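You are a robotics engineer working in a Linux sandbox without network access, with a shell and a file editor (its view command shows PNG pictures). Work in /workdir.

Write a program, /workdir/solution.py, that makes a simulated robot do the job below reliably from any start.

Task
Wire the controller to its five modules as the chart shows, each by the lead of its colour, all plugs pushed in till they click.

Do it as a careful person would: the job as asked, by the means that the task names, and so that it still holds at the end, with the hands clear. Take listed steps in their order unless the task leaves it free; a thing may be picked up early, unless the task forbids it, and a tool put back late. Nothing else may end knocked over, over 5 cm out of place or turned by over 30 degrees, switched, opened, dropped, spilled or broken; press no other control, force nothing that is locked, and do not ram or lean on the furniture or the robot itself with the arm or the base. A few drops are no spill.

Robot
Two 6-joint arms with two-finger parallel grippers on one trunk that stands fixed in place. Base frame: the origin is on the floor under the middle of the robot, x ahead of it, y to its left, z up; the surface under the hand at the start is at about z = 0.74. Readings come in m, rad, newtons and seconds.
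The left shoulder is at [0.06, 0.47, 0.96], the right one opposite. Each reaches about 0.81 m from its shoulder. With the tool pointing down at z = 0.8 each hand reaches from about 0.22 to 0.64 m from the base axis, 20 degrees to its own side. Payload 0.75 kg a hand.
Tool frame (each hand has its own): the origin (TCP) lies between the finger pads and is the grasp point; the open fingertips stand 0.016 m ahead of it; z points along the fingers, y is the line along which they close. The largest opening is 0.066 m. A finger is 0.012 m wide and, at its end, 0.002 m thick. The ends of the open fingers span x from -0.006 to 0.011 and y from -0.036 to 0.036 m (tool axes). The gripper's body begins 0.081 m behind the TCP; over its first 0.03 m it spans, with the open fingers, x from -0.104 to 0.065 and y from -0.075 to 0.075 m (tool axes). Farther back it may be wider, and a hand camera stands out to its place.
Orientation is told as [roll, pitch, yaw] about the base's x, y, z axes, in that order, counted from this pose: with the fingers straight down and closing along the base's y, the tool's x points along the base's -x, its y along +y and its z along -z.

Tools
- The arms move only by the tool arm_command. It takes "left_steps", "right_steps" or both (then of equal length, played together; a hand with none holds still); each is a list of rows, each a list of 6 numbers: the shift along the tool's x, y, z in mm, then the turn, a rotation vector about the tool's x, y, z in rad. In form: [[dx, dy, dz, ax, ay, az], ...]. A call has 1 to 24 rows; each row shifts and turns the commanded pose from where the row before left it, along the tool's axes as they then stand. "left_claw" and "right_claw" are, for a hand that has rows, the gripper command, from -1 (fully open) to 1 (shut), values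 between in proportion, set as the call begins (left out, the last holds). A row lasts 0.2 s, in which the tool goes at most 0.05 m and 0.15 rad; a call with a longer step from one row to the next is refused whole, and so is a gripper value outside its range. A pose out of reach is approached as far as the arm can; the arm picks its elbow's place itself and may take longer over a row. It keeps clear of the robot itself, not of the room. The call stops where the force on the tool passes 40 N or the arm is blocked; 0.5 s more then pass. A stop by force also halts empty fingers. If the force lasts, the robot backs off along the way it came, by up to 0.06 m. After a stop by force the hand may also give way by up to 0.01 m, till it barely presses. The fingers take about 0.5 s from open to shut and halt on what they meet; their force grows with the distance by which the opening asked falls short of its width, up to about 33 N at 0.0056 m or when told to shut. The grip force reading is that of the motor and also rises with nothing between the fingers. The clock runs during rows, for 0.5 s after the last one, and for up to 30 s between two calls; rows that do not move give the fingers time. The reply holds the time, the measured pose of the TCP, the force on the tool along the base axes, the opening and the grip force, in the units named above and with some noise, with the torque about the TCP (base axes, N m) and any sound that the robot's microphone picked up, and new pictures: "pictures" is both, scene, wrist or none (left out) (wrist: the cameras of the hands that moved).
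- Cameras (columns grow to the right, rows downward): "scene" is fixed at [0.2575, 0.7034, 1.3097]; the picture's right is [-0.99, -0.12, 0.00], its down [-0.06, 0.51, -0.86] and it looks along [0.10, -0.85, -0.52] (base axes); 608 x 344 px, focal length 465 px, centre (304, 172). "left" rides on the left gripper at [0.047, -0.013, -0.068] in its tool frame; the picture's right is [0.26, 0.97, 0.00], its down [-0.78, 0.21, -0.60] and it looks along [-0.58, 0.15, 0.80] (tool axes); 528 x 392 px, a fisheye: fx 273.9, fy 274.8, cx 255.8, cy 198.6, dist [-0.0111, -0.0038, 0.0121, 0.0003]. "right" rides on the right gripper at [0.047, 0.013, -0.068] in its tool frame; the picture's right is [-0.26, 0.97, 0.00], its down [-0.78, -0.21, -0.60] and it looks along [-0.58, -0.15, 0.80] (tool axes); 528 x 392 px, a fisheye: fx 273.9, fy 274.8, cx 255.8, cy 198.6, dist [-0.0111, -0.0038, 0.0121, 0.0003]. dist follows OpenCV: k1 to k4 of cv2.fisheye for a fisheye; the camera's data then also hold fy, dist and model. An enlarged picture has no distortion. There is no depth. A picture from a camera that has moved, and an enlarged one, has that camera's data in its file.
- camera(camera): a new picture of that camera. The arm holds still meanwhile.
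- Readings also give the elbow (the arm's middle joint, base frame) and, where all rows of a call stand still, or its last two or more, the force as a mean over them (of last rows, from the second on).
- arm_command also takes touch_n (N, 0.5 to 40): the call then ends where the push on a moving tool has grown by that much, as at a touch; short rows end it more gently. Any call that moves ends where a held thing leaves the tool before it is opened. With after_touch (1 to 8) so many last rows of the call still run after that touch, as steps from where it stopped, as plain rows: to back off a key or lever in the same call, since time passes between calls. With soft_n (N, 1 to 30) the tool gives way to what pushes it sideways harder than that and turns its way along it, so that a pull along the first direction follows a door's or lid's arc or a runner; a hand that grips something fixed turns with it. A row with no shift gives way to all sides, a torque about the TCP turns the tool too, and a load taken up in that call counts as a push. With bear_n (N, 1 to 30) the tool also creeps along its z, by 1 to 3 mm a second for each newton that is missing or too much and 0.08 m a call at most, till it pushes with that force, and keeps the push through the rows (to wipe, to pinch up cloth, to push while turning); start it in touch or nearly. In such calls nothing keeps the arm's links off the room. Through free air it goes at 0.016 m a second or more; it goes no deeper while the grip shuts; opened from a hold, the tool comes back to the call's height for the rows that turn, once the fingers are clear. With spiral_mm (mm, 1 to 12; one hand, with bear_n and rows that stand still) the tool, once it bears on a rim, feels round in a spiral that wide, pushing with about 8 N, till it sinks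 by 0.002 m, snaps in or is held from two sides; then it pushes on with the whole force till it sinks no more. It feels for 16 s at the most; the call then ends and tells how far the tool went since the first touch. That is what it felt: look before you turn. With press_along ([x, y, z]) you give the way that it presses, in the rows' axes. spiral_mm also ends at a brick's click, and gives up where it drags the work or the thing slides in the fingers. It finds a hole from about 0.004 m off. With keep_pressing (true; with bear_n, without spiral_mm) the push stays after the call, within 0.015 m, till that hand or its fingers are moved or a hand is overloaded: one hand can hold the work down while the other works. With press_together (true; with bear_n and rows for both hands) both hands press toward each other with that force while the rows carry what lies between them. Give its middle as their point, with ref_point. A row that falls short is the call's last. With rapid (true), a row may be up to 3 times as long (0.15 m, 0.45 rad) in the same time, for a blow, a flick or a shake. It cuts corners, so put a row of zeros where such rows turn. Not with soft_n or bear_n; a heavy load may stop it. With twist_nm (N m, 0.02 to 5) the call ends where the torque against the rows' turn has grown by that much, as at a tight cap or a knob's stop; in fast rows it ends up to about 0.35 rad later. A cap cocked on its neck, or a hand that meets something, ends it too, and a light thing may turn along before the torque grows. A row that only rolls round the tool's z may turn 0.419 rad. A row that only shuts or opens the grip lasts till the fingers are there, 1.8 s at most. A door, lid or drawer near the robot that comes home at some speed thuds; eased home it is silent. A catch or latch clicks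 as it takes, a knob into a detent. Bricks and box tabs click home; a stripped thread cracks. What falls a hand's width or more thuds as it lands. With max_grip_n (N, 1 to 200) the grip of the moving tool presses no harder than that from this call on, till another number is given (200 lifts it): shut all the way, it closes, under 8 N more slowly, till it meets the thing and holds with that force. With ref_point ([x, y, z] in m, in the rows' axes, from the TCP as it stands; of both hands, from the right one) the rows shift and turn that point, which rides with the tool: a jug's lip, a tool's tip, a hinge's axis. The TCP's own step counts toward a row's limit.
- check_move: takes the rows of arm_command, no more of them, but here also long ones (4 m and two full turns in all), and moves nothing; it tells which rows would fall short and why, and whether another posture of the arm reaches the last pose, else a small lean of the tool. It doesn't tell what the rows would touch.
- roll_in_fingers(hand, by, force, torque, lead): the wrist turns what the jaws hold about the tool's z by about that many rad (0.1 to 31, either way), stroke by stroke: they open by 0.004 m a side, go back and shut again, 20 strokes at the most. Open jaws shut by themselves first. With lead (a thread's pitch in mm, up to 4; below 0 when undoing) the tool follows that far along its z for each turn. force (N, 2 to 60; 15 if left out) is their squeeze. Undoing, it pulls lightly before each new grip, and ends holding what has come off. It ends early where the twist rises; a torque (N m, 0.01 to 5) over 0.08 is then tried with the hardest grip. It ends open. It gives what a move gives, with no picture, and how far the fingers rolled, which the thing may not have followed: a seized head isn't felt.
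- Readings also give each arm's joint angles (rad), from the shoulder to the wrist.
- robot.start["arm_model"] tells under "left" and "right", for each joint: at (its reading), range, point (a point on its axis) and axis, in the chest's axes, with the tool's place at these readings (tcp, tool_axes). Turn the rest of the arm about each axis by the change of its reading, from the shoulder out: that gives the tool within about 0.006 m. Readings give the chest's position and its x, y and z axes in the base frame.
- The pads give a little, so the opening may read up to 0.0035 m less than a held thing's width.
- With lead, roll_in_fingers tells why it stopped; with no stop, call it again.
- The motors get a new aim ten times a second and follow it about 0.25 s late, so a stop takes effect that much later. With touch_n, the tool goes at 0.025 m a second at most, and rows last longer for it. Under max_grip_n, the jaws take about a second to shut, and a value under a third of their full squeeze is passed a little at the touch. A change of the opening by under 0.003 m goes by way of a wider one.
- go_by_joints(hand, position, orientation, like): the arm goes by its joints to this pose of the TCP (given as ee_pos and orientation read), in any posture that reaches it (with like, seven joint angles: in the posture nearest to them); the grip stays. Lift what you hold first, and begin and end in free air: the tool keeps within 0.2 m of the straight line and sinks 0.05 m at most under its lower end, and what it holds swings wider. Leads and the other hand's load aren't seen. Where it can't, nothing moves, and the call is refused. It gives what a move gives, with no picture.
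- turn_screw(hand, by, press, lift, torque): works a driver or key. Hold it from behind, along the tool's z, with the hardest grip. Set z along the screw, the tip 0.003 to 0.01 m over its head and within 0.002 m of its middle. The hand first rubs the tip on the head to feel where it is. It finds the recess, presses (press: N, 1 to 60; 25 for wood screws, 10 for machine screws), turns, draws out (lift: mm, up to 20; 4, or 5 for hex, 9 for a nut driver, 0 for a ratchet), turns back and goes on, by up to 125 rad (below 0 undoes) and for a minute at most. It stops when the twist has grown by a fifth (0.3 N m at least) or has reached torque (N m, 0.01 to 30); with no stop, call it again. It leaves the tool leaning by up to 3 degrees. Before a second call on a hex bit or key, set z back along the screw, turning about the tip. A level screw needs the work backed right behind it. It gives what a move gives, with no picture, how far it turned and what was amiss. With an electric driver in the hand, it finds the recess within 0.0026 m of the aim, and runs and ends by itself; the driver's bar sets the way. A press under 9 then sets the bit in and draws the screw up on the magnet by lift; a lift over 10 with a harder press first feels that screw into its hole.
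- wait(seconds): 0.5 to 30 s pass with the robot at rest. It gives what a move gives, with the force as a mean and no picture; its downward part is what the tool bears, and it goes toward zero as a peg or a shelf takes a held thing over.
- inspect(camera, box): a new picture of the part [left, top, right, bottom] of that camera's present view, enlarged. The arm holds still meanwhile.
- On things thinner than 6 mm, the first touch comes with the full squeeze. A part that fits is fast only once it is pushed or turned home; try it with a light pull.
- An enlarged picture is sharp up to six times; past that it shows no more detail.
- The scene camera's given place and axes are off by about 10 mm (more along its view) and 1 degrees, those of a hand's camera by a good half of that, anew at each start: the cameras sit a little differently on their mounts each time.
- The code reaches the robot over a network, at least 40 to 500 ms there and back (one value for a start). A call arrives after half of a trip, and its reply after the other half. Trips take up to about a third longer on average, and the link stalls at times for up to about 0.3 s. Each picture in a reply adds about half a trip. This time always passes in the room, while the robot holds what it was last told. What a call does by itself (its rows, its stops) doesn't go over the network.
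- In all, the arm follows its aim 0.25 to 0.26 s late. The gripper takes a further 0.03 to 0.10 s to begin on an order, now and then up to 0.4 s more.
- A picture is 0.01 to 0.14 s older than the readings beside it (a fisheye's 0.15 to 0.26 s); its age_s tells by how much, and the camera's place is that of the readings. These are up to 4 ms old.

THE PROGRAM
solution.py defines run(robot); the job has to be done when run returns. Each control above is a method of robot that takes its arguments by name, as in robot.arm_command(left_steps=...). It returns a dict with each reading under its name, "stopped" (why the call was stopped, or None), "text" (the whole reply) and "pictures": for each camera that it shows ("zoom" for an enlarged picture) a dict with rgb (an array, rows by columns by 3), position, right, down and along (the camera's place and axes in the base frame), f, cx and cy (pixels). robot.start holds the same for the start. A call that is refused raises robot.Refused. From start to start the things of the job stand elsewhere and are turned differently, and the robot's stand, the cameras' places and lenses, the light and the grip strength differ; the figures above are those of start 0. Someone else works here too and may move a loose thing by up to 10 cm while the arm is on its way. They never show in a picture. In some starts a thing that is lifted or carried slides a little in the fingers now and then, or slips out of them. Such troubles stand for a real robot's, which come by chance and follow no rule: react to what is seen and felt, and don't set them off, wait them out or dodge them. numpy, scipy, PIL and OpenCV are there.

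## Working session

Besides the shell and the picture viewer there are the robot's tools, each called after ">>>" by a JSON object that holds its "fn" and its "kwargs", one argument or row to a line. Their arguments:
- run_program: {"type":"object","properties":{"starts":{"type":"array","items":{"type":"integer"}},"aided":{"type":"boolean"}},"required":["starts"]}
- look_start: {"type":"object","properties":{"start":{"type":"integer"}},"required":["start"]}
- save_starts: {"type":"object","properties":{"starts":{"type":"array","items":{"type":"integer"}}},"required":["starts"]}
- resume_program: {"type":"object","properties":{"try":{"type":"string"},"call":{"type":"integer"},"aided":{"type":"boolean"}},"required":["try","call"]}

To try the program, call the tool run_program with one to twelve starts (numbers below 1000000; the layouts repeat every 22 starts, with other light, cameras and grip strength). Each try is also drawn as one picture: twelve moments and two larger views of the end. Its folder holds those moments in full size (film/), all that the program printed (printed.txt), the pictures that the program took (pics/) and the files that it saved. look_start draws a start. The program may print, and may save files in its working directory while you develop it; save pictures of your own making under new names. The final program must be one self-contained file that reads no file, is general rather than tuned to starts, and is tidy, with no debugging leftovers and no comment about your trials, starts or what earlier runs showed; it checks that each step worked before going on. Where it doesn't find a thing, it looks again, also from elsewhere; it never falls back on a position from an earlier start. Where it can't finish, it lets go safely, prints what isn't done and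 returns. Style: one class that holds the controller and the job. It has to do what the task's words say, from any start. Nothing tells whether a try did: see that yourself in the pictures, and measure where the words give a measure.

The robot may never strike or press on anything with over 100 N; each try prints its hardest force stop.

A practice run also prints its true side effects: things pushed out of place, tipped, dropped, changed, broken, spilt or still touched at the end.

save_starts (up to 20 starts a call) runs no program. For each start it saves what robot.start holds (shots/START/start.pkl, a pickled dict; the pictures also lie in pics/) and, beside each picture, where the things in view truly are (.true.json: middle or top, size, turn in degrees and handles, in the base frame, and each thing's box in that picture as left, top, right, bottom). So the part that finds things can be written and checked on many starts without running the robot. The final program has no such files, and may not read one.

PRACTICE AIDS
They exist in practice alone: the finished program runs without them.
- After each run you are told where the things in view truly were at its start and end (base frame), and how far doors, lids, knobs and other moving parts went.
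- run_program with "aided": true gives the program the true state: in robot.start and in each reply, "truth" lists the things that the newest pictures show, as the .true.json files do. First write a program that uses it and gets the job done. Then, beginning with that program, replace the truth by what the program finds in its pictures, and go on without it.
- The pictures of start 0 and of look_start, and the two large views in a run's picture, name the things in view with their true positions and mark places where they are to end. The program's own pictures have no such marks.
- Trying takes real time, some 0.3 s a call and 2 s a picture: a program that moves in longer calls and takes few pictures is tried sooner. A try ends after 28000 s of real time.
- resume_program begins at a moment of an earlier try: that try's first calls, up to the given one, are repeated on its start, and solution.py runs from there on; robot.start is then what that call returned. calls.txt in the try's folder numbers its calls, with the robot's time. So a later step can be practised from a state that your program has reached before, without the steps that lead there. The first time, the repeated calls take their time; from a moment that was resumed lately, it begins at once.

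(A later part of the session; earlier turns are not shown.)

>>> {"fn": "run_program", "kwargs": {
  "starts": [1,2,8,7,12,13,3,4,19,16],
  "aided": true
}}

```text
start 1: the program ran to its end; ended at 1263 s after 708 calls; force stops 0; side effects: none; picture: runs/021_start1/film.png
truly, at the start (base frame, m): green lead middle [0.325, 0.248, 0.743]; green plug middle [0.442, 0.254, 0.747], turned -107.0 degrees; green plug middle [0.426, 0.202, 0.747], turned -107.0 degrees; white lead middle [0.341, 0.014, 0.743]; white plug middle [0.452, 0.044, 0.747], turned -88.0 degrees; white plug middle [0.453, -0.01, 0.747], turned -88.0 degrees; black lead middle [0.378, -0.131, 0.743]; black plug middle [0.466, -0.056, 0.747], turned -63.0 degrees; black plug middle [0.49, -0.104, 0.747], turned -63.0 degrees; yellow lead middle [0.27, 0.353, 0.743]; yellow plug middle [0.383, 0.333, 0.747], turned -114.0 degrees; yellow plug middle [0.362, 0.283, 0.747], turned -114.0 degrees; red lead middle [0.359, 0.168, 0.743]; red plug middle [0.472, 0.145, 0.747], turned -115.0 degrees; red plug middle [0.449, 0.096, 0.747], turned -115.0 degrees; divider disc middle [0.348, -0.28, 0.747], turned -90.0 degrees
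truly, at the end (base frame, m): green lead middle [0.325, 0.248, 0.743]; green plug middle [0.442, 0.254, 0.747], turned -107.0 degrees; green plug middle [0.426, 0.202, 0.747], turned -107.0 degrees; white lead middle [0.389, -0.024, 0.777]; white plug middle [0.507, -0.008, 0.781], turned -91.0 degrees; white plug middle [0.356, -0.008, 0.748], turned -136.0 degrees; black lead middle [0.377, -0.132, 0.743]; black plug middle [0.462, -0.058, 0.748], turned -61.0 degrees; black plug middle [0.49, -0.104, 0.748], turned -63.0 degrees; yellow lead middle [0.27, 0.353, 0.743]; yellow plug middle [0.383, 0.333, 0.747], turned -114.0 degrees; yellow plug middle [0.362, 0.283, 0.747], turned -114.0 degrees; red lead middle [0.359, 0.168, 0.743]; red plug middle [0.472, 0.145, 0.747], turned -115.0 degrees; red plug middle [0.449, 0.096, 0.747], turned -115.0 degrees; top cover middle [0.433, -0.255, 0.747], turned -90.0 degrees
seated 1 {'snap': 13, 'pop': 12} setbacks 0 1529s

start 2: the program ran to its end; ended at 492 s after 271 calls; force stops 0; side effects: none; picture: runs/021_start2/film.png
truly, at the start (base frame, m): green lead middle [0.264, 0.183, 0.743]; green plug middle [0.379, 0.187, 0.747], turned -102.0 degrees; green plug middle [0.368, 0.134, 0.747], turned -102.0 degrees; white lead middle [0.302, -0.094, 0.743]; white plug middle [0.386, -0.015, 0.747], turned -60.0 degrees; white plug middle [0.413, -0.063, 0.747], turned -60.0 degrees; black lead middle [0.38, -0.191, 0.743]; black plug middle [0.492, -0.165, 0.747], turned -91.0 degrees; black plug middle [0.492, -0.22, 0.747], turned -91.0 degrees; yellow lead middle [0.379, 0.315, 0.743]; yellow plug middle [0.492, 0.294, 0.747], turned -115.0 degrees; yellow plug middle [0.47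, 0.244, 0.747], turned -115.0 degrees; red lead middle [0.345, 0.047, 0.743]; red plug middle [0.46, 0.059, 0.747], turned -98.0 degrees; red plug middle [0.452, 0.005, 0.747], turned -98.0 degrees; top cover middle [0.433, -0.305, 0.747], turned -90.0 degrees
truly, at the end (base frame, m): green lead middle [0.264, 0.183, 0.743]; green plug middle [0.38, 0.19, 0.747], turned -100.0 degrees; green plug middle [0.368, 0.134, 0.748], turned -102.0 degrees; white lead middle [0.302, -0.094, 0.743]; white plug middle [0.386, -0.016, 0.748], turned -59.0 degrees; white plug middle [0.413, -0.063, 0.747], turned -60.0 degrees; black lead middle [0.38, -0.191, 0.743]; black plug middle [0.492, -0.165, 0.747], turned -91.0 degrees; black plug middle [0.492, -0.22, 0.747], turned -91.0 degrees; yellow lead middle [0.379, 0.315, 0.743]; yellow plug middle [0.492, 0.294, 0.747], turned -115.0 degrees; yellow plug middle [0.47, 0.244, 0.747], turned -115.0 degrees; red lead middle [0.398, 0.038, 0.75]; red plug middle [0.505, 0.052, 0.782], turned -95.0 degrees; red plug middle [0.492, -0.017, 0.751], turned -102.0 degrees; lamp core middle [0.343, -0.405, 0.752], turned -90.0 degrees
in work
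    getattr(self, kind)(self.arms[k])
    ~~~~~~~~~~~~~~~~~~~^^^^^^^^^^^^^^
  File "solution.py", line 1408, in pushes
    plug = self.grab(arm, colours, tilt); colours = [plug.colour]
  File "solution.py", line 1384, in grab
    raise KeyError('nothing to grab')
KeyError: 'nothing to grab'

seated 0 {'snap': 5, 'pop': 4} setbacks 0 579s

start 8: the program ran to its end; ended at 1304 s after 745 calls; force stops 1, the hardest at 40 N; side effects: none; picture: runs/021_start8/film.png
truly, at the start (base frame, m): green lead middle [0.278, 0.063, 0.743]; green plug middle [0.391, 0.084, 0.747], turned -93.0 degrees; green plug middle [0.388, 0.03, 0.747], turned -93.0 degrees; white lead middle [0.317, -0.172, 0.743]; white plug middle [0.425, -0.132, 0.747], turned -84.0 degrees; white plug middle [0.431, -0.186, 0.747], turned -84.0 degrees; black lead middle [0.306, -0.27, 0.743]; black plug middle [0.421, -0.266, 0.747], turned -102.0 degrees; black plug middle [0.41, -0.319, 0.747], turned -102.0 degrees; yellow lead middle [0.287, 0.229, 0.743]; yellow plug middle [0.402, 0.222, 0.747], turned -107.0 degrees; yellow plug middle [0.386, 0.17, 0.747], turned -107.0 degrees; red lead middle [0.364, -0.05, 0.743]; red plug middle [0.47, -0.005, 0.747], turned -81.0 degrees; red plug middle [0.478, -0.058, 0.747], turned -81.0 degrees; top cover middle [0.433, -0.405, 0.747], turned -90.0 degrees
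truly, at the end (base frame, m): green lead middle [0.484, 0.012, 0.772]; green plug middle [0.571, 0.022, 0.832], turned 68.0 degrees; green plug middle [0.491, -0.093, 0.748], turned -35.0 degrees; white lead middle [0.317, -0.172, 0.743]; white plug middle [0.425, -0.132, 0.747], turned -84.0 degrees; white plug middle [0.431, -0.186, 0.747], turned -84.0 degrees; black lead middle [0.306, -0.27, 0.743]; black plug middle [0.421, -0.266, 0.747], turned -102.0 degrees; black plug middle [0.41, -0.319, 0.747], turned -102.0 degrees; yellow lead middle [0.287, 0.229, 0.743]; yellow plug middle [0.402, 0.222, 0.747], turned -107.0 degrees; yellow plug middle [0.386, 0.17, 0.748], turned -107.0 degrees; red lead middle [0.364, -0.05, 0.743]; red plug middle [0.47, -0.005, 0.748], turned -80.0 degrees; red plug middle [0.478, -0.058, 0.748], turned -81.0 degrees; divider disc middle [0.348, -0.43, 0.747], turned -90.0 degrees
seated 0 {'snap': 5, 'pop': 5} setbacks 0 1619s

start 7: the program ran to its end; ended at 1044 s after 713 calls; force stops 0; side effects: none; picture: runs/021_start7/film.png
truly, at the start (base frame, m): green lead middle [0.358, 0.079, 0.743]; green plug middle [0.455, 0.142, 0.747], turned -71.0 degrees; green plug middle [0.473, 0.091, 0.747], turned -71.0 degrees; white lead middle [0.353, -0.097, 0.743]; white plug middle [0.466, -0.071, 0.747], turned -88.0 degrees; white plug middle [0.463, -0.119, 0.747], turned -97.0 degrees; black lead middle [0.345, -0.156, 0.744]; black plug middle [0.455, -0.189, 0.747], turned -114.0 degrees; black plug middle [0.43, -0.231, 0.747], turned -120.0 degrees; yellow lead middle [0.296, 0.163, 0.743]; yellow plug middle [0.369, 0.252, 0.747], turned -53.0 degrees; yellow plug middle [0.401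, 0.208, 0.747], turned -53.0 degrees; red lead middle [0.328, -0.008, 0.743]; red plug middle [0.441, 0.017, 0.747], turned -91.0 degrees; red plug middle [0.439, -0.037, 0.747], turned -91.0 degrees; top cover middle [0.433, -0.355, 0.747], turned -90.0 degrees
truly, at the end (base frame, m): green lead middle [0.358, 0.079, 0.743]; green plug middle [0.455, 0.142, 0.748], turned -71.0 degrees; green plug middle [0.473, 0.09, 0.747], turned -71.0 degrees; white lead middle [0.364, -0.103, 0.743]; white plug middle [0.478, -0.099, 0.747], turned -96.0 degrees; white plug middle [0.471, -0.115, 0.747], turned -85.0 degrees; black lead middle [0.341, -0.166, 0.744]; black plug middle [0.454, -0.193, 0.748], turned -109.0 degrees; black plug middle [0.431, -0.23, 0.748], turned -120.0 degrees; yellow lead middle [0.296, 0.163, 0.743]; yellow plug middle [0.369, 0.252, 0.747], turned -53.0 degrees; yellow plug middle [0.401, 0.208, 0.747], turned -53.0 degrees; red lead middle [0.419, 0.09, 0.75]; red plug middle [0.449, -0.026, 0.747], turned -147.0 degrees; red plug middle [0.335, 0.007, 0.748], turned 163.0 degrees; divider disc middle [0.348, -0.38, 0.747], turned -90.0 degrees
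in work
    getattr(self, kind)(self.arms[k])
    ~~~~~~~~~~~~~~~~~~~^^^^^^^^^^^^^^
  File "solution.py", line 1408, in pushes
    plug = self.grab(arm, colours, tilt); colours = [plug.colour]
  File "solution.py", line 1384, in grab
    raise KeyError('nothing to grab')
KeyError: 'nothing to grab'

seated 0 {'snap': 9, 'pop': 9} setbacks 0 1451s

start 12: the program ran to its end; ended at 1391 s after 735 calls; force stops 0; side effects: none; picture: runs/021_start12/film.png
truly, at the start (base frame, m): green lead middle [0.28, 0.081, 0.743]; green plug middle [0.394, 0.097, 0.747], turned -96.0 degrees; green plug middle [0.388, 0.043, 0.747], turned -96.0 degrees; white lead middle [0.277, -0.102, 0.745]; white plug middle [0.389, -0.125, 0.747], turned -114.0 degrees; white plug middle [0.366, -0.174, 0.747], turned -115.0 degrees; black lead middle [0.355, -0.323, 0.743]; black plug middle [0.443, -0.249, 0.747], turned -64.0 degrees; black plug middle [0.467, -0.298, 0.747], turned -64.0 degrees; yellow lead middle [0.304, 0.231, 0.743]; yellow plug middle [0.412, 0.189, 0.747], turned -125.0 degrees; yellow plug middle [0.38, 0.145, 0.747], turned -125.0 degrees; red lead middle [0.357, -0.078, 0.743]; red plug middle [0.459, -0.026, 0.747], turned -76.0 degrees; red plug middle [0.472, -0.078, 0.747], turned -76.0 degrees; divider disc middle [0.348, -0.43, 0.747], turned -90.0 degrees
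truly, at the end (base frame, m): green lead middle [0.28, 0.081, 0.743]; green plug middle [0.394, 0.097, 0.747], turned -96.0 degrees; green plug middle [0.388, 0.042, 0.748], turned -96.0 degrees; white lead middle [0.275, -0.105, 0.743]; white plug middle [0.388, -0.127, 0.748], turned -107.0 degrees; white plug middle [0.367, -0.172, 0.748], turned -115.0 degrees; black lead middle [0.355, -0.323, 0.743]; black plug middle [0.443, -0.249, 0.747], turned -64.0 degrees; black plug middle [0.467, -0.298, 0.747], turned -64.0 degrees; yellow lead middle [0.304, 0.231, 0.743]; yellow plug middle [0.412, 0.189, 0.747], turned -125.0 degrees; yellow plug middle [0.38, 0.145, 0.747], turned -125.0 degrees; red lead middle [0.373, -0.026, 0.762]; red plug middle [0.403, 0.072, 0.748], turned -70.0 degrees; red plug middle [0.508, -0.05, 0.782], turned 88.0 degrees; top cover middle [0.433, -0.405, 0.747], turned -90.0 degrees
seated 1 {'snap': 15, 'pop': 14} setbacks 0 1610s

start 13: the program ran to its end; ended at 1254 s after 813 calls; force stops 1, the hardest at 40 N; side effects: none; picture: runs/021_start13/film.png
truly, at the start (base frame, m): green lead middle [0.307, 0.147, 0.744]; green plug middle [0.42, 0.143, 0.747], turned -109.0 degrees; green plug middle [0.409, 0.086, 0.747], turned -104.0 degrees; white lead middle [0.308, -0.143, 0.746]; white plug middle [0.41, -0.105, 0.747], turned 115.0 degrees; white plug middle [0.416, -0.153, 0.748], turned 79.0 degrees; black lead middle [0.342, -0.191, 0.743]; black plug middle [0.455, -0.17, 0.747], turned -93.0 degrees; black plug middle [0.452, -0.224, 0.747], turned -93.0 degrees; yellow lead middle [0.316, 0.213, 0.743]; yellow plug middle [0.404, 0.285, 0.747], turned -63.0 degrees; yellow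 plug middle [0.43, 0.237, 0.747], turned -65.0 degrees; red lead middle [0.352, -0.029, 0.743]; red plug middle [0.453, 0.026, 0.747], turned -74.0 degrees; red plug middle [0.466, -0.026, 0.747], turned -79.0 degrees; top cover middle [0.433, -0.355, 0.747], turned -90.0 degrees
truly, at the end (base frame, m): green lead middle [0.309, 0.155, 0.745]; green plug middle [0.42, 0.143, 0.748], turned -109.0 degrees; green plug middle [0.412, 0.106, 0.748], turned -111.0 degrees; white lead middle [0.308, -0.143, 0.746]; white plug middle [0.41, -0.105, 0.747], turned 115.0 degrees; white plug middle [0.416, -0.153, 0.748], turned 79.0 degrees; black lead middle [0.342, -0.191, 0.743]; black plug middle [0.455, -0.17, 0.747], turned -93.0 degrees; black plug middle [0.452, -0.224, 0.747], turned -93.0 degrees; yellow lead middle [0.316, 0.213, 0.743]; yellow plug middle [0.404, 0.285, 0.747], turned -63.0 degrees; yellow plug middle [0.43, 0.236, 0.747], turned -65.0 degrees; red lead middle [0.361, 0.046, 0.756]; red plug middle [0.363, 0.01, 0.748], turned 177.0 degrees; red plug middle [0.506, 0.04, 0.781], turned -90.0 degrees; divider disc middle [0.348, -0.38, 0.747], turned -90.0 degrees
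seated 1 {'snap': 20, 'pop': 19} setbacks 0 1526s

start 3: the program ran to its end; ended at 1738 s after 764 calls; force stops 0; side effects: none; picture: runs/021_start3/film.png
truly, at the start (base frame, m): green lead middle [0.334, 0.046, 0.743]; green plug middle [0.44, 0.09, 0.747], turned -81.0 degrees; green plug middle [0.448, 0.036, 0.747], turned -81.0 degrees; white lead middle [0.325, -0.121, 0.744]; white plug middle [0.441, -0.104, 0.747], turned -95.0 degrees; white plug middle [0.431, -0.155, 0.747], turned -97.0 degrees; black lead middle [0.327, -0.196, 0.746]; black plug middle [0.435, -0.235, 0.747], turned -124.0 degrees; black plug middle [0.406, -0.279, 0.747], turned -125.0 degrees; yellow lead middle [0.275, 0.164, 0.743]; yellow plug middle [0.387, 0.189, 0.747], turned -91.0 degrees; yellow plug middle [0.386, 0.135, 0.747], turned -91.0 degrees; red lead middle [0.276, -0.042, 0.743]; red plug middle [0.383, -0.001, 0.747], turned -83.0 degrees; red plug middle [0.39, -0.055, 0.747], turned -83.0 degrees; divider disc middle [0.348, -0.43, 0.747], turned -90.0 degrees
truly, at the end (base frame, m): green lead middle [0.334, 0.046, 0.743]; green plug middle [0.44, 0.09, 0.748], turned -81.0 degrees; green plug middle [0.448, 0.036, 0.748], turned -81.0 degrees; white lead middle [0.347, -0.195, 0.743]; white plug middle [0.442, -0.107, 0.748], turned -58.0 degrees; white plug middle [0.45, -0.187, 0.748], turned -60.0 degrees; black lead middle [0.281, -0.127, 0.759]; black plug middle [0.366, 0.001, 0.748], turned -59.0 degrees; black plug middle [0.371, -0.214, 0.748], turned -89.0 degrees; yellow lead middle [0.275, 0.164, 0.743]; yellow plug middle [0.387, 0.189, 0.747], turned -91.0 degrees; yellow plug middle [0.386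, 0.135, 0.747], turned -91.0 degrees; red lead middle [0.276, -0.051, 0.743]; red plug middle [0.385, -0.011, 0.747], turned -83.0 degrees; red plug middle [0.389, -0.068, 0.748], turned -78.0 degrees; top cover middle [0.433, -0.405, 0.747], turned -90.0 degrees
seated 0 {'snap': 0, 'pop': 0} setbacks 0 1515s

start 4: the program ran to its end; ended at 1054 s after 480 calls; force stops 0; side effects: io green lead b is still touched; io green lead b does not stay where it was left; picture: runs/021_start4/film.png
truly, at the start (base frame, m): green lead middle [0.307, 0.135, 0.744]; green plug middle [0.422, 0.151, 0.747], turned -97.0 degrees; green plug middle [0.415, 0.097, 0.747], turned -95.0 degrees; white lead middle [0.282, -0.124, 0.743]; white plug middle [0.39, -0.09, 0.747], turned -84.0 degrees; white plug middle [0.395, -0.142, 0.747], turned -92.0 degrees; black lead middle [0.308, -0.193, 0.744]; black plug middle [0.422, -0.196, 0.747], turned -104.0 degrees; black plug middle [0.407, -0.25, 0.747], turned -107.0 degrees; yellow lead middle [0.352, 0.277, 0.743]; yellow plug middle [0.466, 0.293, 0.747], turned -96.0 degrees; yellow plug middle [0.46, 0.239, 0.747], turned -96.0 degrees; red lead middle [0.318, 0.067, 0.744]; red plug middle [0.424, 0.039, 0.747], turned -118.0 degrees; red plug middle [0.407, -0.014, 0.747], turned -122.0 degrees; divider disc middle [0.348, -0.38, 0.747], turned -90.0 degrees
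truly, at the end (base frame, m): green lead middle [0.348, 0.07, 0.766]; green plug middle [0.339, -0.045, 0.748], turned 18.0 degrees; green plug middle [0.488, 0.053, 0.777], turned -89.0 degrees; white lead middle [0.282, -0.124, 0.743]; white plug middle [0.39, -0.091, 0.747], turned -84.0 degrees; white plug middle [0.395, -0.142, 0.747], turned -91.0 degrees; black lead middle [0.308, -0.193, 0.744]; black plug middle [0.422, -0.196, 0.747], turned -104.0 degrees; black plug middle [0.407, -0.25, 0.747], turned -107.0 degrees; yellow lead middle [0.353, 0.281, 0.743]; yellow plug middle [0.466, 0.293, 0.747], turned -96.0 degrees; yellow plug middle [0.46, 0.239, 0.748], turned -97.0 degrees; red lead middle [0.349, 0.087, 0.745]; red plug middle [0.417, 0.011, 0.748], turned 53.0 degrees; red plug middle [0.384, -0.023, 0.748], turned 12.0 degrees; divider disc middle [0.348, -0.38, 0.747], turned -90.0 degrees
seated 0 {'snap': 0, 'pop': 0} setbacks 0 1536s

start 19: the program ran to its end; ended at 1613 s after 722 calls; force stops 0; side effects: none; picture: runs/021_start19/film.png
truly, at the start (base frame, m): green lead middle [0.297, 0.035, 0.743]; green plug middle [0.396, 0.092, 0.747], turned -74.0 degrees; green plug middle [0.412, 0.041, 0.747], turned -74.0 degrees; white lead middle [0.311, -0.136, 0.743]; white plug middle [0.422, -0.106, 0.747], turned -87.0 degrees; white plug middle [0.421, -0.143, 0.747], turned -79.0 degrees; black lead middle [0.379, -0.219, 0.743]; black plug middle [0.486, -0.26, 0.747], turned -125.0 degrees; black plug middle [0.456, -0.305, 0.747], turned -124.0 degrees; yellow lead middle [0.382, 0.136, 0.743]; yellow plug middle [0.488, 0.128, 0.747], turned -96.0 degrees; yellow plug middle [0.483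, 0.074, 0.747], turned -96.0 degrees; red lead middle [0.306, -0.037, 0.743]; red plug middle [0.416, -0.004, 0.747], turned -87.0 degrees; red plug middle [0.419, -0.058, 0.747], turned -87.0 degrees; top cover middle [0.433, -0.405, 0.747], turned -90.0 degrees
truly, at the end (base frame, m): green lead middle [0.439, 0.044, 0.753]; green plug middle [0.428, 0.121, 0.748], turned -146.0 degrees; green plug middle [0.479, 0.164, 0.748], turned 132.0 degrees; white lead middle [0.311, -0.136, 0.743]; white plug middle [0.422, -0.107, 0.747], turned -87.0 degrees; white plug middle [0.421, -0.143, 0.747], turned -79.0 degrees; black lead middle [0.379, -0.219, 0.743]; black plug middle [0.486, -0.26, 0.747], turned -125.0 degrees; black plug middle [0.456, -0.305, 0.747], turned -124.0 degrees; yellow lead middle [0.383, 0.14, 0.743]; yellow plug middle [0.488, 0.126, 0.748], turned -96.0 degrees; yellow plug middle [0.483, 0.075, 0.748], turned -99.0 degrees; red lead middle [0.306, -0.031, 0.743]; red plug middle [0.414, 0.006, 0.748], turned -87.0 degrees; red plug middle [0.421, -0.053, 0.748], turned -91.0 degrees; divider disc middle [0.348, -0.43, 0.747], turned -90.0 degrees
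seated 0 {'snap': 0, 'pop': 0} setbacks 0 1518s

start 16: the program ran to its end; ended at 1063 s after 463 calls; force stops 0; side effects: io black lead b is still touched; picture: runs/021_start16/film.png
truly, at the start (base frame, m): green lead middle [0.365, 0.175, 0.743]; green plug middle [0.467, 0.23, 0.747], turned -74.0 degrees; green plug middle [0.478, 0.177, 0.747], turned -75.0 degrees; white lead middle [0.356, 0.02, 0.743]; white plug middle [0.473, 0.024, 0.747], turned -109.0 degrees; white plug middle [0.455, -0.027, 0.747], turned -109.0 degrees; black lead middle [0.293, -0.127, 0.743]; black plug middle [0.387, -0.06, 0.747], turned -68.0 degrees; black plug middle [0.407, -0.111, 0.747], turned -68.0 degrees; yellow lead middle [0.268, 0.315, 0.743]; yellow plug middle [0.371, 0.367, 0.747], turned -77.0 degrees; yellow plug middle [0.383, 0.314, 0.747], turned -77.0 degrees; red lead middle [0.3, 0.132, 0.744]; red plug middle [0.412, 0.108, 0.748], turned -112.0 degrees; red plug middle [0.39, 0.06, 0.747], turned -116.0 degrees; top cover middle [0.433, -0.255, 0.747], turned -90.0 degrees
truly, at the end (base frame, m): green lead middle [0.365, 0.175, 0.743]; green plug middle [0.467, 0.23, 0.747], turned -74.0 degrees; green plug middle [0.478, 0.177, 0.747], turned -75.0 degrees; white lead middle [0.356, 0.017, 0.743]; white plug middle [0.473, 0.023, 0.747], turned -109.0 degrees; white plug middle [0.457, -0.027, 0.748], turned -104.0 degrees; black lead middle [0.375, -0.177, 0.75]; black plug middle [0.36, -0.071, 0.748], turned -8.0 degrees; black plug middle [0.48, -0.117, 0.771], turned -89.0 degrees; yellow lead middle [0.268, 0.315, 0.743]; yellow plug middle [0.371, 0.367, 0.747], turned -77.0 degrees; yellow plug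 middle [0.383, 0.314, 0.747], turned -77.0 degrees; red lead middle [0.3, 0.131, 0.744]; red plug middle [0.413, 0.109, 0.748], turned -112.0 degrees; red plug middle [0.39, 0.059, 0.747], turned -111.0 degrees; top cover middle [0.433, -0.255, 0.747], turned -90.0 degrees
seated 0 {'snap': 0, 'pop': 0} setbacks 0 1511s
```

```bash
cd /workdir; for s in 3 4 19 16; do echo "== $s"; grep -E "LAND|SETBACK|STOP|SKIP" runs/021_start$s/log.txt | sed -E 's/^\[[0-9]+ [0-9]+s v[0-9]+\] //; s/LAND //; s/aside/as/' | cut -c1-90 | awk '{printf "%s%s", $0, (NR%2?" || ":"\n")}' | head -32; echo; done
```

```text
== 3
B lx -0.19 base -0.02 as 0.07 tilt 44 off 5 37 z 8 yaw -19 || C lx -0.125 base -0.0 as 0.12 tilt 52 off -28 31 z 8 yaw -15
B lx -0.15 base 0.05 as 0.2 tilt 44 off -15 -6 z 8 yaw -52 || C lx -0.125 base 0.05 as 0.07 tilt 44 off -29 -9 z 8 yaw -8
A lx -0.125 base 0.05 as 0.12 tilt 47 off -3 -1 z 8 yaw -11 || B lx -0.19 base 0.05 as 0.07 tilt 44 off -19 -51 z 9 yaw -44
C lx -0.15 base 0.05 as 0.2 tilt 44 off -20 8 z 8 yaw -31 || B lx -0.19 base -0.02 as 0.07 tilt 44 off 4 10 z 8 yaw -22
C lx -0.125 base -0.0 as 0.07 tilt 52 off -13 31 z 8 yaw 15 || A lx -0.19 base -0.04 as 0.2 tilt 63 off -9 16 z 8 yaw -18
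B lx -0.15 base -0.04 as 0.2 tilt 60 off 28 1 z 18 yaw -17 || C lx -0.15 base -0.02 as 0.2 tilt 52 off 15 8 z 8 yaw -39
B lx -0.19 base -0.04 as 0.07 tilt 52 off 16 28 z 8 yaw -17 || STOP stopped in row 10 (right hand): the held thing left the tool; the commanded pose is n
SETBACK C stopped in row 10 (right hand): the held thing left the tool; the commanded pose || A lx -0.15 base -0.02 as 0.07 tilt 63 off -7 19 z 8 yaw -31 off -2 234 z 8 yaw -1
B lx -0.15 base -0.02 as 0.12 tilt 52 off -7 19 z 8 yaw -31 off -2 234 z 8 yaw -1 || C lx -0.15 base -0.04 as 0.2 tilt 60 off -7 39 z 8 yaw -31 off -2 254 z 8 yaw -1
B lx -0.125 base -0.04 as 0.2 tilt 60 off -32 39 z 8 yaw -31 off -27 254 z 8 yaw -1 || C lx -0.125 base -0.0 as 0.2 tilt 52 off -32 -1 z 8 yaw -31 off -27 214 z 8 yaw -1
A lx -0.19 base -0.0 as 0.2 tilt 47 off 33 -1 z 8 yaw -31 off 38 214 z 8 yaw -1 || B lx -0.15 base 0.1 as 0.2 tilt 44 off -7 -101 z 8 yaw -31 off -2 114 z 8 yaw -1
C lx -0.15 base -0.02 as 0.12 tilt 52 off -7 19 z 8 yaw -31 off -2 234 z 8 yaw -1 || B lx -0.15 base 0.1 as 0.2 tilt 44 off -7 -101 z 8 yaw -31 off -2 114 z 8 yaw -1
C lx -0.19 base 0.05 as 0.07 tilt 44 off 33 -51 z 8 yaw -31 off 38 164 z 8 yaw -1 || A lx -0.125 base 0.05 as 0.2 tilt 47 off -32 -51 z 8 yaw -31 off -27 164 z 8 yaw -1
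B lx -0.15 base 0.05 as 0.2 tilt 44 off -7 -51 z 8 yaw -31 off -2 164 z 8 yaw -1 || C lx -0.15 base -0.02 as 0.2 tilt 52 off -7 19 z 8 yaw -31 off -2 234 z 8 yaw -1
B lx -0.125 base -0.0 as 0.12 tilt 52 off -32 -1 z 8 yaw -31 off -27 214 z 8 yaw -1 || C lx -0.125 base 0.1 as 0.07 tilt 44 off -32 -101 z 8 yaw -31 off -27 114 z 8 yaw -1
A lx -0.15 base 0.1 as 0.12 tilt 47 off -7 -101 z 8 yaw -31 off -2 114 z 8 yaw -1 || B lx -0.19 base 0.05 as 0.07 tilt 44 off 33 -51 z 8 yaw -31 off 38 164 z 8 yaw -1
C lx -0.125 base 0.05 as 0.12 tilt 44 off -32 -51 z 8 yaw -31 off -27 164 z 8 yaw -1 || B lx -0.19 base 0.1 as 0.2 tilt 44 off 33 -101 z 8 yaw -31 off 38 114 z 8 yaw -1
C lx -0.19 base 0.05 as 0.07 tilt 44 off 33 -51 z 8 yaw -31 off 38 164 z 8 yaw -1 || A lx -0.19 base -0.02 as 0.07 tilt 55 off 33 19 z 8 yaw -31 off 38 234 z 8 yaw -1
B lx -0.125 base -0.04 as 0.2 tilt 60 off -32 39 z 8 yaw -31 off -27 254 z 8 yaw -1 || C lx -0.125 base 0.1 as 0.12 tilt 44 off -32 -101 z 8 yaw -31 off -27 114 z 8 yaw -1
B lx -0.15 base 0.1 as 0.2 tilt 44 off -7 -101 z 8 yaw -31 off -2 114 z 8 yaw -1 || C lx -0.15 base -0.0 as 0.12 tilt 52 off -7 -1 z 8 yaw -31 off -2 214 z 8 yaw -1
A lx -0.19 base 0.1 as 0.2 tilt 47 off 33 -101 z 8 yaw -31 off 38 114 z 8 yaw -1 || B lx -0.15 base -0.04 as 0.2 tilt 60 off -7 39 z 8 yaw -31 off -2 254 z 8 yaw -1
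C lx -0.125 base 0.1 as 0.2 tilt 44 off -32 -101 z 8 yaw -31 off -27 114 z 8 yaw -1 || B lx -0.125 base 0.1 as 0.12 tilt 44 off -32 -101 z 8 yaw -31 off -27 114 z 8 yaw -1
C lx -0.15 base -0.04 as 0.12 tilt 60 off -7 39 z 8 yaw -31 off -2 254 z 8 yaw -1 || A lx -0.19 base 0.1 as 0.07 tilt 47 off 33 -101 z 8 yaw -31 off 38 114 z 8 yaw -1
B lx -0.15 base 0.1 as 0.12 tilt 44 off -7 -101 z 8 yaw -31 off -2 114 z 8 yaw -1 || C lx -0.15 base -0.0 as 0.12 tilt 52 off -7 -1 z 8 yaw -31 off -2 214 z 8 yaw -1
B lx -0.19 base -0.04 as 0.2 tilt 52 off 33 39 z 8 yaw -31 off 38 254 z 8 yaw -1 || C lx -0.19 base 0.1 as 0.12 tilt 44 off 33 -101 z 8 yaw -31 off 38 114 z 8 yaw -1
A lx -0.19 base 0.05 as 0.07 tilt 47 off 33 -51 z 8 yaw -31 off 38 164 z 8 yaw -1 || B lx -0.19 base -0.02 as 0.07 tilt 44 off 33 19 z 8 yaw -31 off 38 234 z 8 yaw -1
C lx -0.19 base 0.1 as 0.07 tilt 44 off 33 -101 z 8 yaw -31 off 38 114 z 8 yaw -1 || B lx -0.19 base -0.04 as 0.12 tilt 52 off 33 39 z 8 yaw -31 off 38 254 z 8 yaw -1
C lx -0.19 base -0.04 as 0.07 tilt 52 off 33 39 z 8 yaw -31 off 38 254 z 8 yaw -1 || A lx -0.125 base -0.04 as 0.12 tilt 71 off -32 39 z 8 yaw -31 off -27 254 z 8 yaw -1
B lx -0.15 base -0.04 as 0.07 tilt 60 off -7 39 z 8 yaw -31 off -2 254 z 8 yaw -1 || C lx -0.125 base -0.0 as 0.2 tilt 52 off -32 -1 z 8 yaw -31 off -27 214 z 8 yaw -1
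B lx -0.15 base -0.02 as 0.12 tilt 52 off -7 19 z 8 yaw -31 off -2 234 z 8 yaw -1 || 
== 4
B lx -0.19 base -0.02 as 0.07 tilt 52 off -32 0 z 8 yaw 79 || C lx -0.125 base 0.0 as 0.12 tilt 52 off -1 35 z 7 yaw -26
B lx -0.15 base 0.05 as 0.2 tilt 44 off 30 -14 z 7 yaw -45 || C lx -0.125 base 0.05 as 0.07 tilt 44 off 1 -16 z 7 yaw -28
A lx -0.125 base 0.05 as 0.12 tilt 47 off -1 10 z 8 yaw -46 || B lx -0.19 base 0.05 as 0.07 tilt 44 off 40 -8 z 8 yaw -37
C lx -0.15 base 0.05 as 0.2 tilt 44 off -19 16 z 8 yaw -65 || B lx -0.19 base -0.02 as 0.07 tilt 52 off -4 -23 z 8 yaw -77
C lx -0.125 base 0.0 as 0.07 tilt 52 off 3 32 z 7 yaw -31 || A lx -0.19 base -0.04 as 0.2 tilt 63 off -20 3 z 8 yaw -77
B lx -0.15 base -0.04 as 0.2 tilt 60 off 12 -12 z 7 yaw -54 || C lx -0.15 base -0.02 as 0.2 tilt 52 off 9 60 z 8 yaw -40
B lx -0.19 base -0.04 as 0.07 tilt 52 off -2 -21 z 8 yaw -80 || C lx -0.15 base 0.05 as 0.2 tilt 44 off -22 -24 z 8 yaw -69
A lx -0.15 base -0.02 as 0.07 tilt 63 off 8 -42 z 8 yaw -52 || B lx -0.15 base -0.02 as 0.12 tilt 52 off 8 -36 z 7 yaw -52
C lx -0.15 base -0.04 as 0.2 tilt 60 off -27 -22 z 8 yaw -74 || B lx -0.125 base -0.04 as 0.2 tilt 60 off 27 23 z 7 yaw -28
C lx -0.125 base 0.0 as 0.2 tilt 52 off 9 -5 z 7 yaw -41 || A lx -0.19 base 0.0 as 0.2 tilt 55 off 2 12 z 8 yaw -68
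B lx -0.15 base 0.1 as 0.2 tilt 44 off -7 -36 z 12 yaw -58 || C lx -0.15 base -0.02 as 0.12 tilt 52 off 27 18 z 8 yaw -33
B lx -0.15 base 0.1 as 0.2 tilt 44 off -15 -14 z 11 yaw -60 || C lx -0.19 base 0.05 as 0.07 tilt 44 off 3 -31 z 8 yaw -70
A lx -0.125 base 0.05 as 0.2 tilt 47 off 7 22 z 8 yaw -47 || B lx -0.15 base 0.05 as 0.2 tilt 44 off 34 -11 z 7 yaw -47
C lx -0.15 base -0.02 as 0.2 tilt 52 off 2 32 z 14 yaw -35 || B lx -0.125 base 0.0 as 0.12 tilt 52 off 27 -16 z 7 yaw -27
C lx -0.125 base 0.1 as 0.07 tilt 44 off -48 -4 z 8 yaw 76 || A lx -0.15 base 0.1 as 0.12 tilt 47 off -0 21 z 10 yaw -4
B lx -0.19 base 0.05 as 0.07 tilt 44 off -15 -33 z 8 yaw -76 || C lx -0.125 base 0.05 as 0.12 tilt 44 off -14 4 z 8 yaw -62
B lx -0.19 base 0.1 as 0.2 tilt 44 off -9 9 z 8 yaw -57 || C lx -0.19 base 0.05 as 0.07 tilt 44 off 11 -13 z 8 yaw -61
A lx -0.19 base -0.02 as 0.07 tilt 55 off 6 -25 z 8 yaw -72 || 
== 19
B lx -0.19 base -0.02 as 0.07 tilt 44 off -30 24 z 8 yaw 38 || C lx -0.125 base 0.0 as 0.12 tilt 52 off -6 14 z 7 yaw -29
B lx -0.15 base 0.05 as 0.2 tilt 44 off -28 7 z 8 yaw -65 || C lx -0.125 base 0.05 as 0.07 tilt 44 off -31 -9 z 8 yaw 73
A lx -0.125 base 0.05 as 0.12 tilt 47 off 4 -24 z 8 yaw -47 || B lx -0.19 base 0.05 as 0.07 tilt 44 off -26 -24 z 8 yaw 88
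C lx -0.15 base 0.05 as 0.2 tilt 44 off -44 -38 z 8 yaw -79 || B lx -0.19 base -0.02 as 0.07 tilt 44 off -17 -27 z 8 yaw -86
C lx -0.125 base 0.0 as 0.07 tilt 52 off -4 11 z 7 yaw -17 || A lx -0.19 base -0.04 as 0.2 tilt 63 off 24 -4 z 8 yaw -66
B lx -0.15 base -0.04 as 0.2 tilt 60 off 2 12 z 8 yaw -54 || C lx -0.15 base -0.02 as 0.2 tilt 52 off -9 -12 z 8 yaw -62
B lx -0.19 base -0.04 as 0.07 tilt 52 off 26 2 z 8 yaw -68 || C lx -0.15 base 0.05 as 0.2 tilt 44 off -11 -63 z 8 yaw -26
A lx -0.15 base -0.02 as 0.07 tilt 63 off 27 -21 z 7 yaw -17 || B lx -0.15 base -0.02 as 0.12 tilt 52 off 1 32 z 8 yaw 12
C lx -0.15 base -0.04 as 0.2 tilt 60 off 28 -44 z 7 yaw -34 || B lx -0.125 base -0.04 as 0.2 tilt 60 off 28 -38 z 8 yaw -20
C lx -0.125 base 0.0 as 0.2 tilt 52 off 15 -10 z 7 yaw -16 || A lx -0.19 base 0.0 as 0.2 tilt 47 off 24 21 z 8 yaw -38
STOP stopped in row 7 (left hand): the held thing left the tool; the commanded pose is now || SETBACK B stopped in row 7 (left hand): the held thing left the tool; the commanded pose i
C lx -0.15 base -0.02 as 0.12 tilt 52 off 55 141 z 8 yaw -56 off 106 184 z 8 yaw 42 || B lx -0.15 base 0.1 as 0.2 tilt 44 off 55 21 z 8 yaw -56 off 106 64 z 8 yaw 42
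C lx -0.19 base 0.05 as 0.07 tilt 44 off 95 71 z 8 yaw -56 off 146 114 z 8 yaw 42 || A lx -0.125 base 0.05 as 0.2 tilt 47 off 30 71 z 8 yaw -56 off 81 114 z 8 yaw 42
B lx -0.15 base 0.05 as 0.2 tilt 44 off 55 71 z 8 yaw -56 off 106 114 z 8 yaw 42 || C lx -0.15 base -0.02 as 0.2 tilt 52 off 55 141 z 8 yaw -56 off 106 184 z 8 yaw 42
B lx -0.125 base 0.0 as 0.12 tilt 52 off 30 121 z 8 yaw -56 off 81 164 z 8 yaw 42 || C lx -0.125 base 0.1 as 0.07 tilt 44 off 30 21 z 8 yaw -56 off 81 64 z 8 yaw 42
A lx -0.15 base 0.1 as 0.12 tilt 47 off 55 21 z 8 yaw -56 off 106 64 z 8 yaw 42 || B lx -0.19 base 0.05 as 0.07 tilt 44 off 95 71 z 8 yaw -56 off 146 114 z 8 yaw 42
C lx -0.125 base 0.05 as 0.12 tilt 44 off 30 71 z 8 yaw -56 off 81 114 z 8 yaw 42 || B lx -0.19 base 0.1 as 0.2 tilt 44 off 95 21 z 8 yaw -56 off 146 64 z 8 yaw 42
C lx -0.19 base 0.05 as 0.07 tilt 44 off 95 71 z 8 yaw -56 off 146 114 z 8 yaw 42 || A lx -0.19 base -0.02 as 0.07 tilt 55 off 95 141 z 8 yaw -56 off 146 184 z 8 yaw 42
B lx -0.125 base -0.04 as 0.2 tilt 60 off 30 161 z 8 yaw -56 off 81 204 z 8 yaw 42 || C lx -0.125 base 0.1 as 0.12 tilt 44 off 30 21 z 8 yaw -56 off 81 64 z 8 yaw 42
B lx -0.15 base 0.1 as 0.2 tilt 44 off 55 21 z 8 yaw -56 off 106 64 z 8 yaw 42 || C lx -0.15 base 0.0 as 0.12 tilt 52 off 55 121 z 8 yaw -56 off 106 164 z 8 yaw 42
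A lx -0.19 base 0.1 as 0.2 tilt 47 off 95 21 z 8 yaw -56 off 146 64 z 8 yaw 42 || B lx -0.15 base -0.04 as 0.2 tilt 60 off 55 161 z 8 yaw -56 off 106 204 z 8 yaw 42
C lx -0.125 base 0.1 as 0.2 tilt 44 off 30 21 z 8 yaw -56 off 81 64 z 8 yaw 42 || B lx -0.125 base 0.1 as 0.12 tilt 44 off 30 21 z 8 yaw -56 off 81 64 z 8 yaw 42
C lx -0.15 base -0.04 as 0.12 tilt 60 off 55 161 z 8 yaw -56 off 106 204 z 8 yaw 42 || A lx -0.19 base 0.1 as 0.07 tilt 47 off 95 21 z 8 yaw -56 off 146 64 z 8 yaw 42
B lx -0.15 base 0.1 as 0.12 tilt 44 off 55 21 z 8 yaw -56 off 106 64 z 8 yaw 42 || C lx -0.15 base 0.0 as 0.12 tilt 52 off 55 121 z 8 yaw -56 off 106 164 z 8 yaw 42
B lx -0.19 base -0.04 as 0.2 tilt 52 off 95 161 z 8 yaw -56 off 146 204 z 8 yaw 42 || C lx -0.19 base 0.1 as 0.12 tilt 44 off 95 21 z 8 yaw -56 off 146 64 z 8 yaw 42
A lx -0.19 base 0.05 as 0.07 tilt 47 off 95 71 z 8 yaw -56 off 146 114 z 8 yaw 42 || B lx -0.19 base -0.02 as 0.07 tilt 44 off 95 141 z 8 yaw -56 off 146 184 z 8 yaw 42
STOP stopped in row 5 (left hand): the arm was blocked; the commanded pose is now the meas || SETBACK C stopped in row 5 (left hand): the arm was blocked; the commanded pose is now the
B lx -0.19 base -0.04 as 0.12 tilt 52 off 95 161 z 8 yaw -56 off 146 204 z 8 yaw 42 || C lx -0.19 base -0.04 as 0.07 tilt 52 off 95 161 z 8 yaw -56 off 146 204 z 8 yaw 42

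== 16
B lx -0.19 base -0.02 as 0.07 tilt 52 off 0 7 z 8 yaw -49 || C lx -0.125 base -0.0 as 0.12 tilt 52 off -8 46 z 8 yaw -16
B lx -0.15 base 0.05 as 0.2 tilt 44 off 9 -8 z 8 yaw -26 || C lx -0.125 base 0.05 as 0.07 tilt 44 off -6 -1 z 8 yaw -9
A lx -0.125 base 0.05 as 0.12 tilt 47 off 21 -41 z 15 yaw -0 || B lx -0.19 base 0.05 as 0.07 tilt 44 off 20 -35 z 10 yaw -44
C lx -0.15 base 0.05 as 0.2 tilt 44 off -1 27 z 8 yaw -18 || B lx -0.19 base -0.02 as 0.07 tilt 52 off 39 -69 z 9 yaw -62
C lx -0.125 base -0.0 as 0.07 tilt 52 off -5 41 z 8 yaw 15 || A lx -0.19 base -0.04 as 0.2 tilt 63 off 33 -17 z 15 yaw 84
B lx -0.15 base -0.04 as 0.2 tilt 60 off 24 32 z 8 yaw -32 || C lx -0.15 base -0.02 as 0.2 tilt 60 off 5 14 z 8 yaw -42
B lx -0.19 base -0.04 as 0.07 tilt 52 off -5 66 z 8 yaw -29 || C lx -0.15 base 0.05 as 0.2 tilt 44 off -3 8 z 8 yaw -15
A lx -0.15 base -0.02 as 0.07 tilt 63 off 13 24 z 8 yaw 12 || B lx -0.15 base -0.02 as 0.12 tilt 52 off -12 19 z 8 yaw -26
C lx -0.15 base -0.04 as 0.2 tilt 60 off -1 -49 z 10 yaw -55 || B lx -0.125 base -0.04 as 0.2 tilt 68 off 19 39 z 8 yaw -15
C lx -0.125 base -0.0 as 0.2 tilt 52 off 47 -30 z 16 yaw -67 || A lx -0.19 base -0.0 as 0.2 tilt 55 off 36 -10 z 8 yaw -52
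B lx -0.15 base 0.1 as 0.2 tilt 44 off 8 29 z 8 yaw -4 || C lx -0.15 base -0.02 as 0.12 tilt 60 off -1 16 z 8 yaw -41
B lx -0.15 base 0.1 as 0.2 tilt 44 off -23 17 z 8 yaw -36 || C lx -0.19 base 0.05 as 0.07 tilt 44 off -9 24 z 8 yaw -65
A lx -0.125 base 0.05 as 0.2 tilt 47 off 26 2 z 8 yaw -14 || B lx -0.15 base 0.05 as 0.2 tilt 44 off 28 -1 z 8 yaw -20
C lx -0.15 base -0.02 as 0.2 tilt 60 off -5 40 z 9 yaw -31 || B lx -0.125 base -0.0 as 0.12 tilt 52 off 19 8 z 23 yaw -17
C lx -0.125 base 0.1 as 0.07 tilt 44 off 8 -9 z 8 yaw -39 || A lx -0.15 base 0.1 as 0.12 tilt 47 off -2 48 z 8 yaw -66
B lx -0.19 base 0.05 as 0.07 tilt 44 off 4 25 z 8 yaw 84 || C lx -0.125 base 0.05 as 0.12 tilt 44 off -13 22 z 8 yaw -63
B lx -0.19 base 0.1 as 0.2 tilt 44 off -49 46 z 8 yaw 36 || C lx -0.19 base 0.05 as 0.07 tilt 44 off 27 21 z 8 yaw -82
```

```bash
cd /workdir && cat > ps4.py <<'E'
import re,glob,sys,numpy as np,collections
T=[]
for f in sorted(glob.glob(f'runs/{sys.argv[1]}_*/log.txt')):
    t=None
    for l in open(f):
        m=re.search(r'v(\d+)\] TRIAL (.*)',l)
        if m: t=dict(run=f[14:-8],v=m.group(1),cfg=m.group(2).split(),att=[],end='',ins=False,off=0);T.append(t);cur=None
        if not t: continue
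        if 'INSERT' in l: t['ins']=True
        if ' line tip' in l: cur=None
        if 'move off' in l and t['ins']: t['off']+=1
        if ' push ' in l:
            if cur is None: cur=[];t['att'].append(cur)
            cur.append(np.array(re.search(r'push \[([^]]*)\]',l).group(1).split(),float))
        if 'HEARD snap' in l: t['end']='OK'
        if 'SETBACK' in l: t['end']+=' '+l.split('SETBACK')[1].strip()[:40]
if __name__=='__main__':
  G=collections.defaultdict(list)
  for t in T:
    if t['ins']:
        for k in (('tilt',t['cfg'][1]),('roll',t['cfg'][2]),('yaw',t['cfg'][3]),('run',t['run'])): G[k].append(t)
  for k in sorted(G): g=G[k];print(k,len(g),'first',sum(t['end'].startswith('OK') and len(t['att'])==1 for t in g),'ok',sum(t['end'].startswith('OK') for t in g),'moveoff',sum(t['off'] for t in g))
  print(collections.Counter(t['end'] for t in T if not t['ins']))
  for t in T:
    if t['ins'] and not (t['end']=='OK' and len(t['att'])==1):
        print(t['run'],t['v'],*t['cfg'],t['end'],len(t['att']),' '.join('%.0f,%.0f,%.0f'%tuple(w) for w in (t['att'][0][:-1] if t['att'] else [])))
E
python3 ps4.py 021
```

```text
('roll', '0') 16 first 14 ok 15 moveoff 13
('roll', '12') 34 first 25 ok 32 moveoff 32
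('roll', '24') 27 first 15 ok 20 moveoff 34
('run', '1') 14 first 11 ok 13 moveoff 13
('run', '12') 16 first 13 ok 15 moveoff 8
('run', '13') 20 first 17 ok 20 moveoff 13
('run', '2') 6 first 5 ok 5 moveoff 2
('run', '7') 12 first 4 ok 9 moveoff 27
('run', '8') 9 first 4 ok 5 moveoff 16
('tilt', '20') 30 first 22 ok 27 moveoff 31
('tilt', '28') 47 first 32 ok 40 moveoff 48
('yaw', '0.5') 41 first 27 ok 35 moveoff 46
('yaw', '0.9') 36 first 27 ok 32 moveoff 33
Counter({' the plug does not sit in the fingers as ': 13, ' a cable has caught on the plug': 5, ' stopped in row 8 (left hand): the held t': 2, '': 2, ' stopped in row 7 (right hand): the held ': 1, ' stopped in row 8 (right hand): the held ': 1})
1 34 LAMP 28 24 0.9  the plug did not click 6 0,2,-1 1,2,-2 1,2,-0 2,-0,4
1 49 VALVE 28 24 0.5 OK 5 3,2,-1 3,1,-1 3,1,-1 3,-0,-1
1 118 LAMP 28 24 0.9 OK 2 1,2,1 2,2,-1 2,1,-0 3,-0,2
12 23 OUT1 20 24 0.9 OK stopped in row 10 (right hand): the arm  2 1,1,-1 2,2,-1 2,2,-1 2,2,-1
12 99 IN2 28 24 0.5 OK 4 3,1,-0 3,1,-0 4,1,-1 5,0,-1
12 123 OUT1 28 12 0.5  the socket is not in sight 0 
13 16 OUT2 28 12 0.9 OK 2 3,-2,-0 4,-0,-2 5,-1,-1 6,-0,-1
13 40 OUT2 20 12 0.9 OK stopped in row 5 (left hand): the arm wa 1 -1,-2,-2 -1,-3,-2 1,-1,1 2,-1,1
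13 118 OUT1 28 24 0.5 OK 2 -1,-2,-3 -1,-2,-2 1,-1,1 2,-1,3
13 125 OUT2 20 12 0.5 OK 2 -0,-2,-1 2,-1,0 2,-1,0 2,-1,0
2 27 OUT2 20 12 0.5  a cable has caught on the plug 0 
7 17 OUT2 28 12 0.9 OK 4 1,1,0 3,1,0 3,1,-0 4,1,-0
7 29 OUT3 20 0 0.5 OK 3 -1,2,-1 -1,2,-1 1,1,-2 2,1,-1
7 46 OUT3 28 12 0.5 OK 3 3,0,1 4,2,-1 5,1,-1 5,1,-1
7 55 OUT2 28 0 0.5  the socket is not in sight 0 
7 73 OUT2 20 24 0.9  a pose is out of reach 0 
7 93 OUT3 20 12 0.9 OK 3 1,1,-0 2,1,-1 2,1,-1 3,1,-1
7 103 OUT2 20 12 0.5 OK 4 0,1,0 2,1,0 3,1,-1 3,1,-1
7 116 OUT3 28 24 0.5  something holds the plug back 3 -0,2,-1 -0,2,-1 -0,1,-1 -0,1,0
8 20 OUT1 20 24 0.5  stopped in row 5 (left hand): the force  5 1,-1,0 1,-2,-2 2,-2,-2 3,-2,-1
8 72 OUT1 28 12 0.5 OK 4 1,-2,-0 2,-2,-0 3,-2,-0 4,-2,-0
8 89 IN1 28 24 0.9  a cable has caught on the plug 0 
8 130 IN1 28 24 0.9  a cable has caught on the plug 0 
8 139 OUT1 28 24 0.5  the socket is not in sight 0 
```

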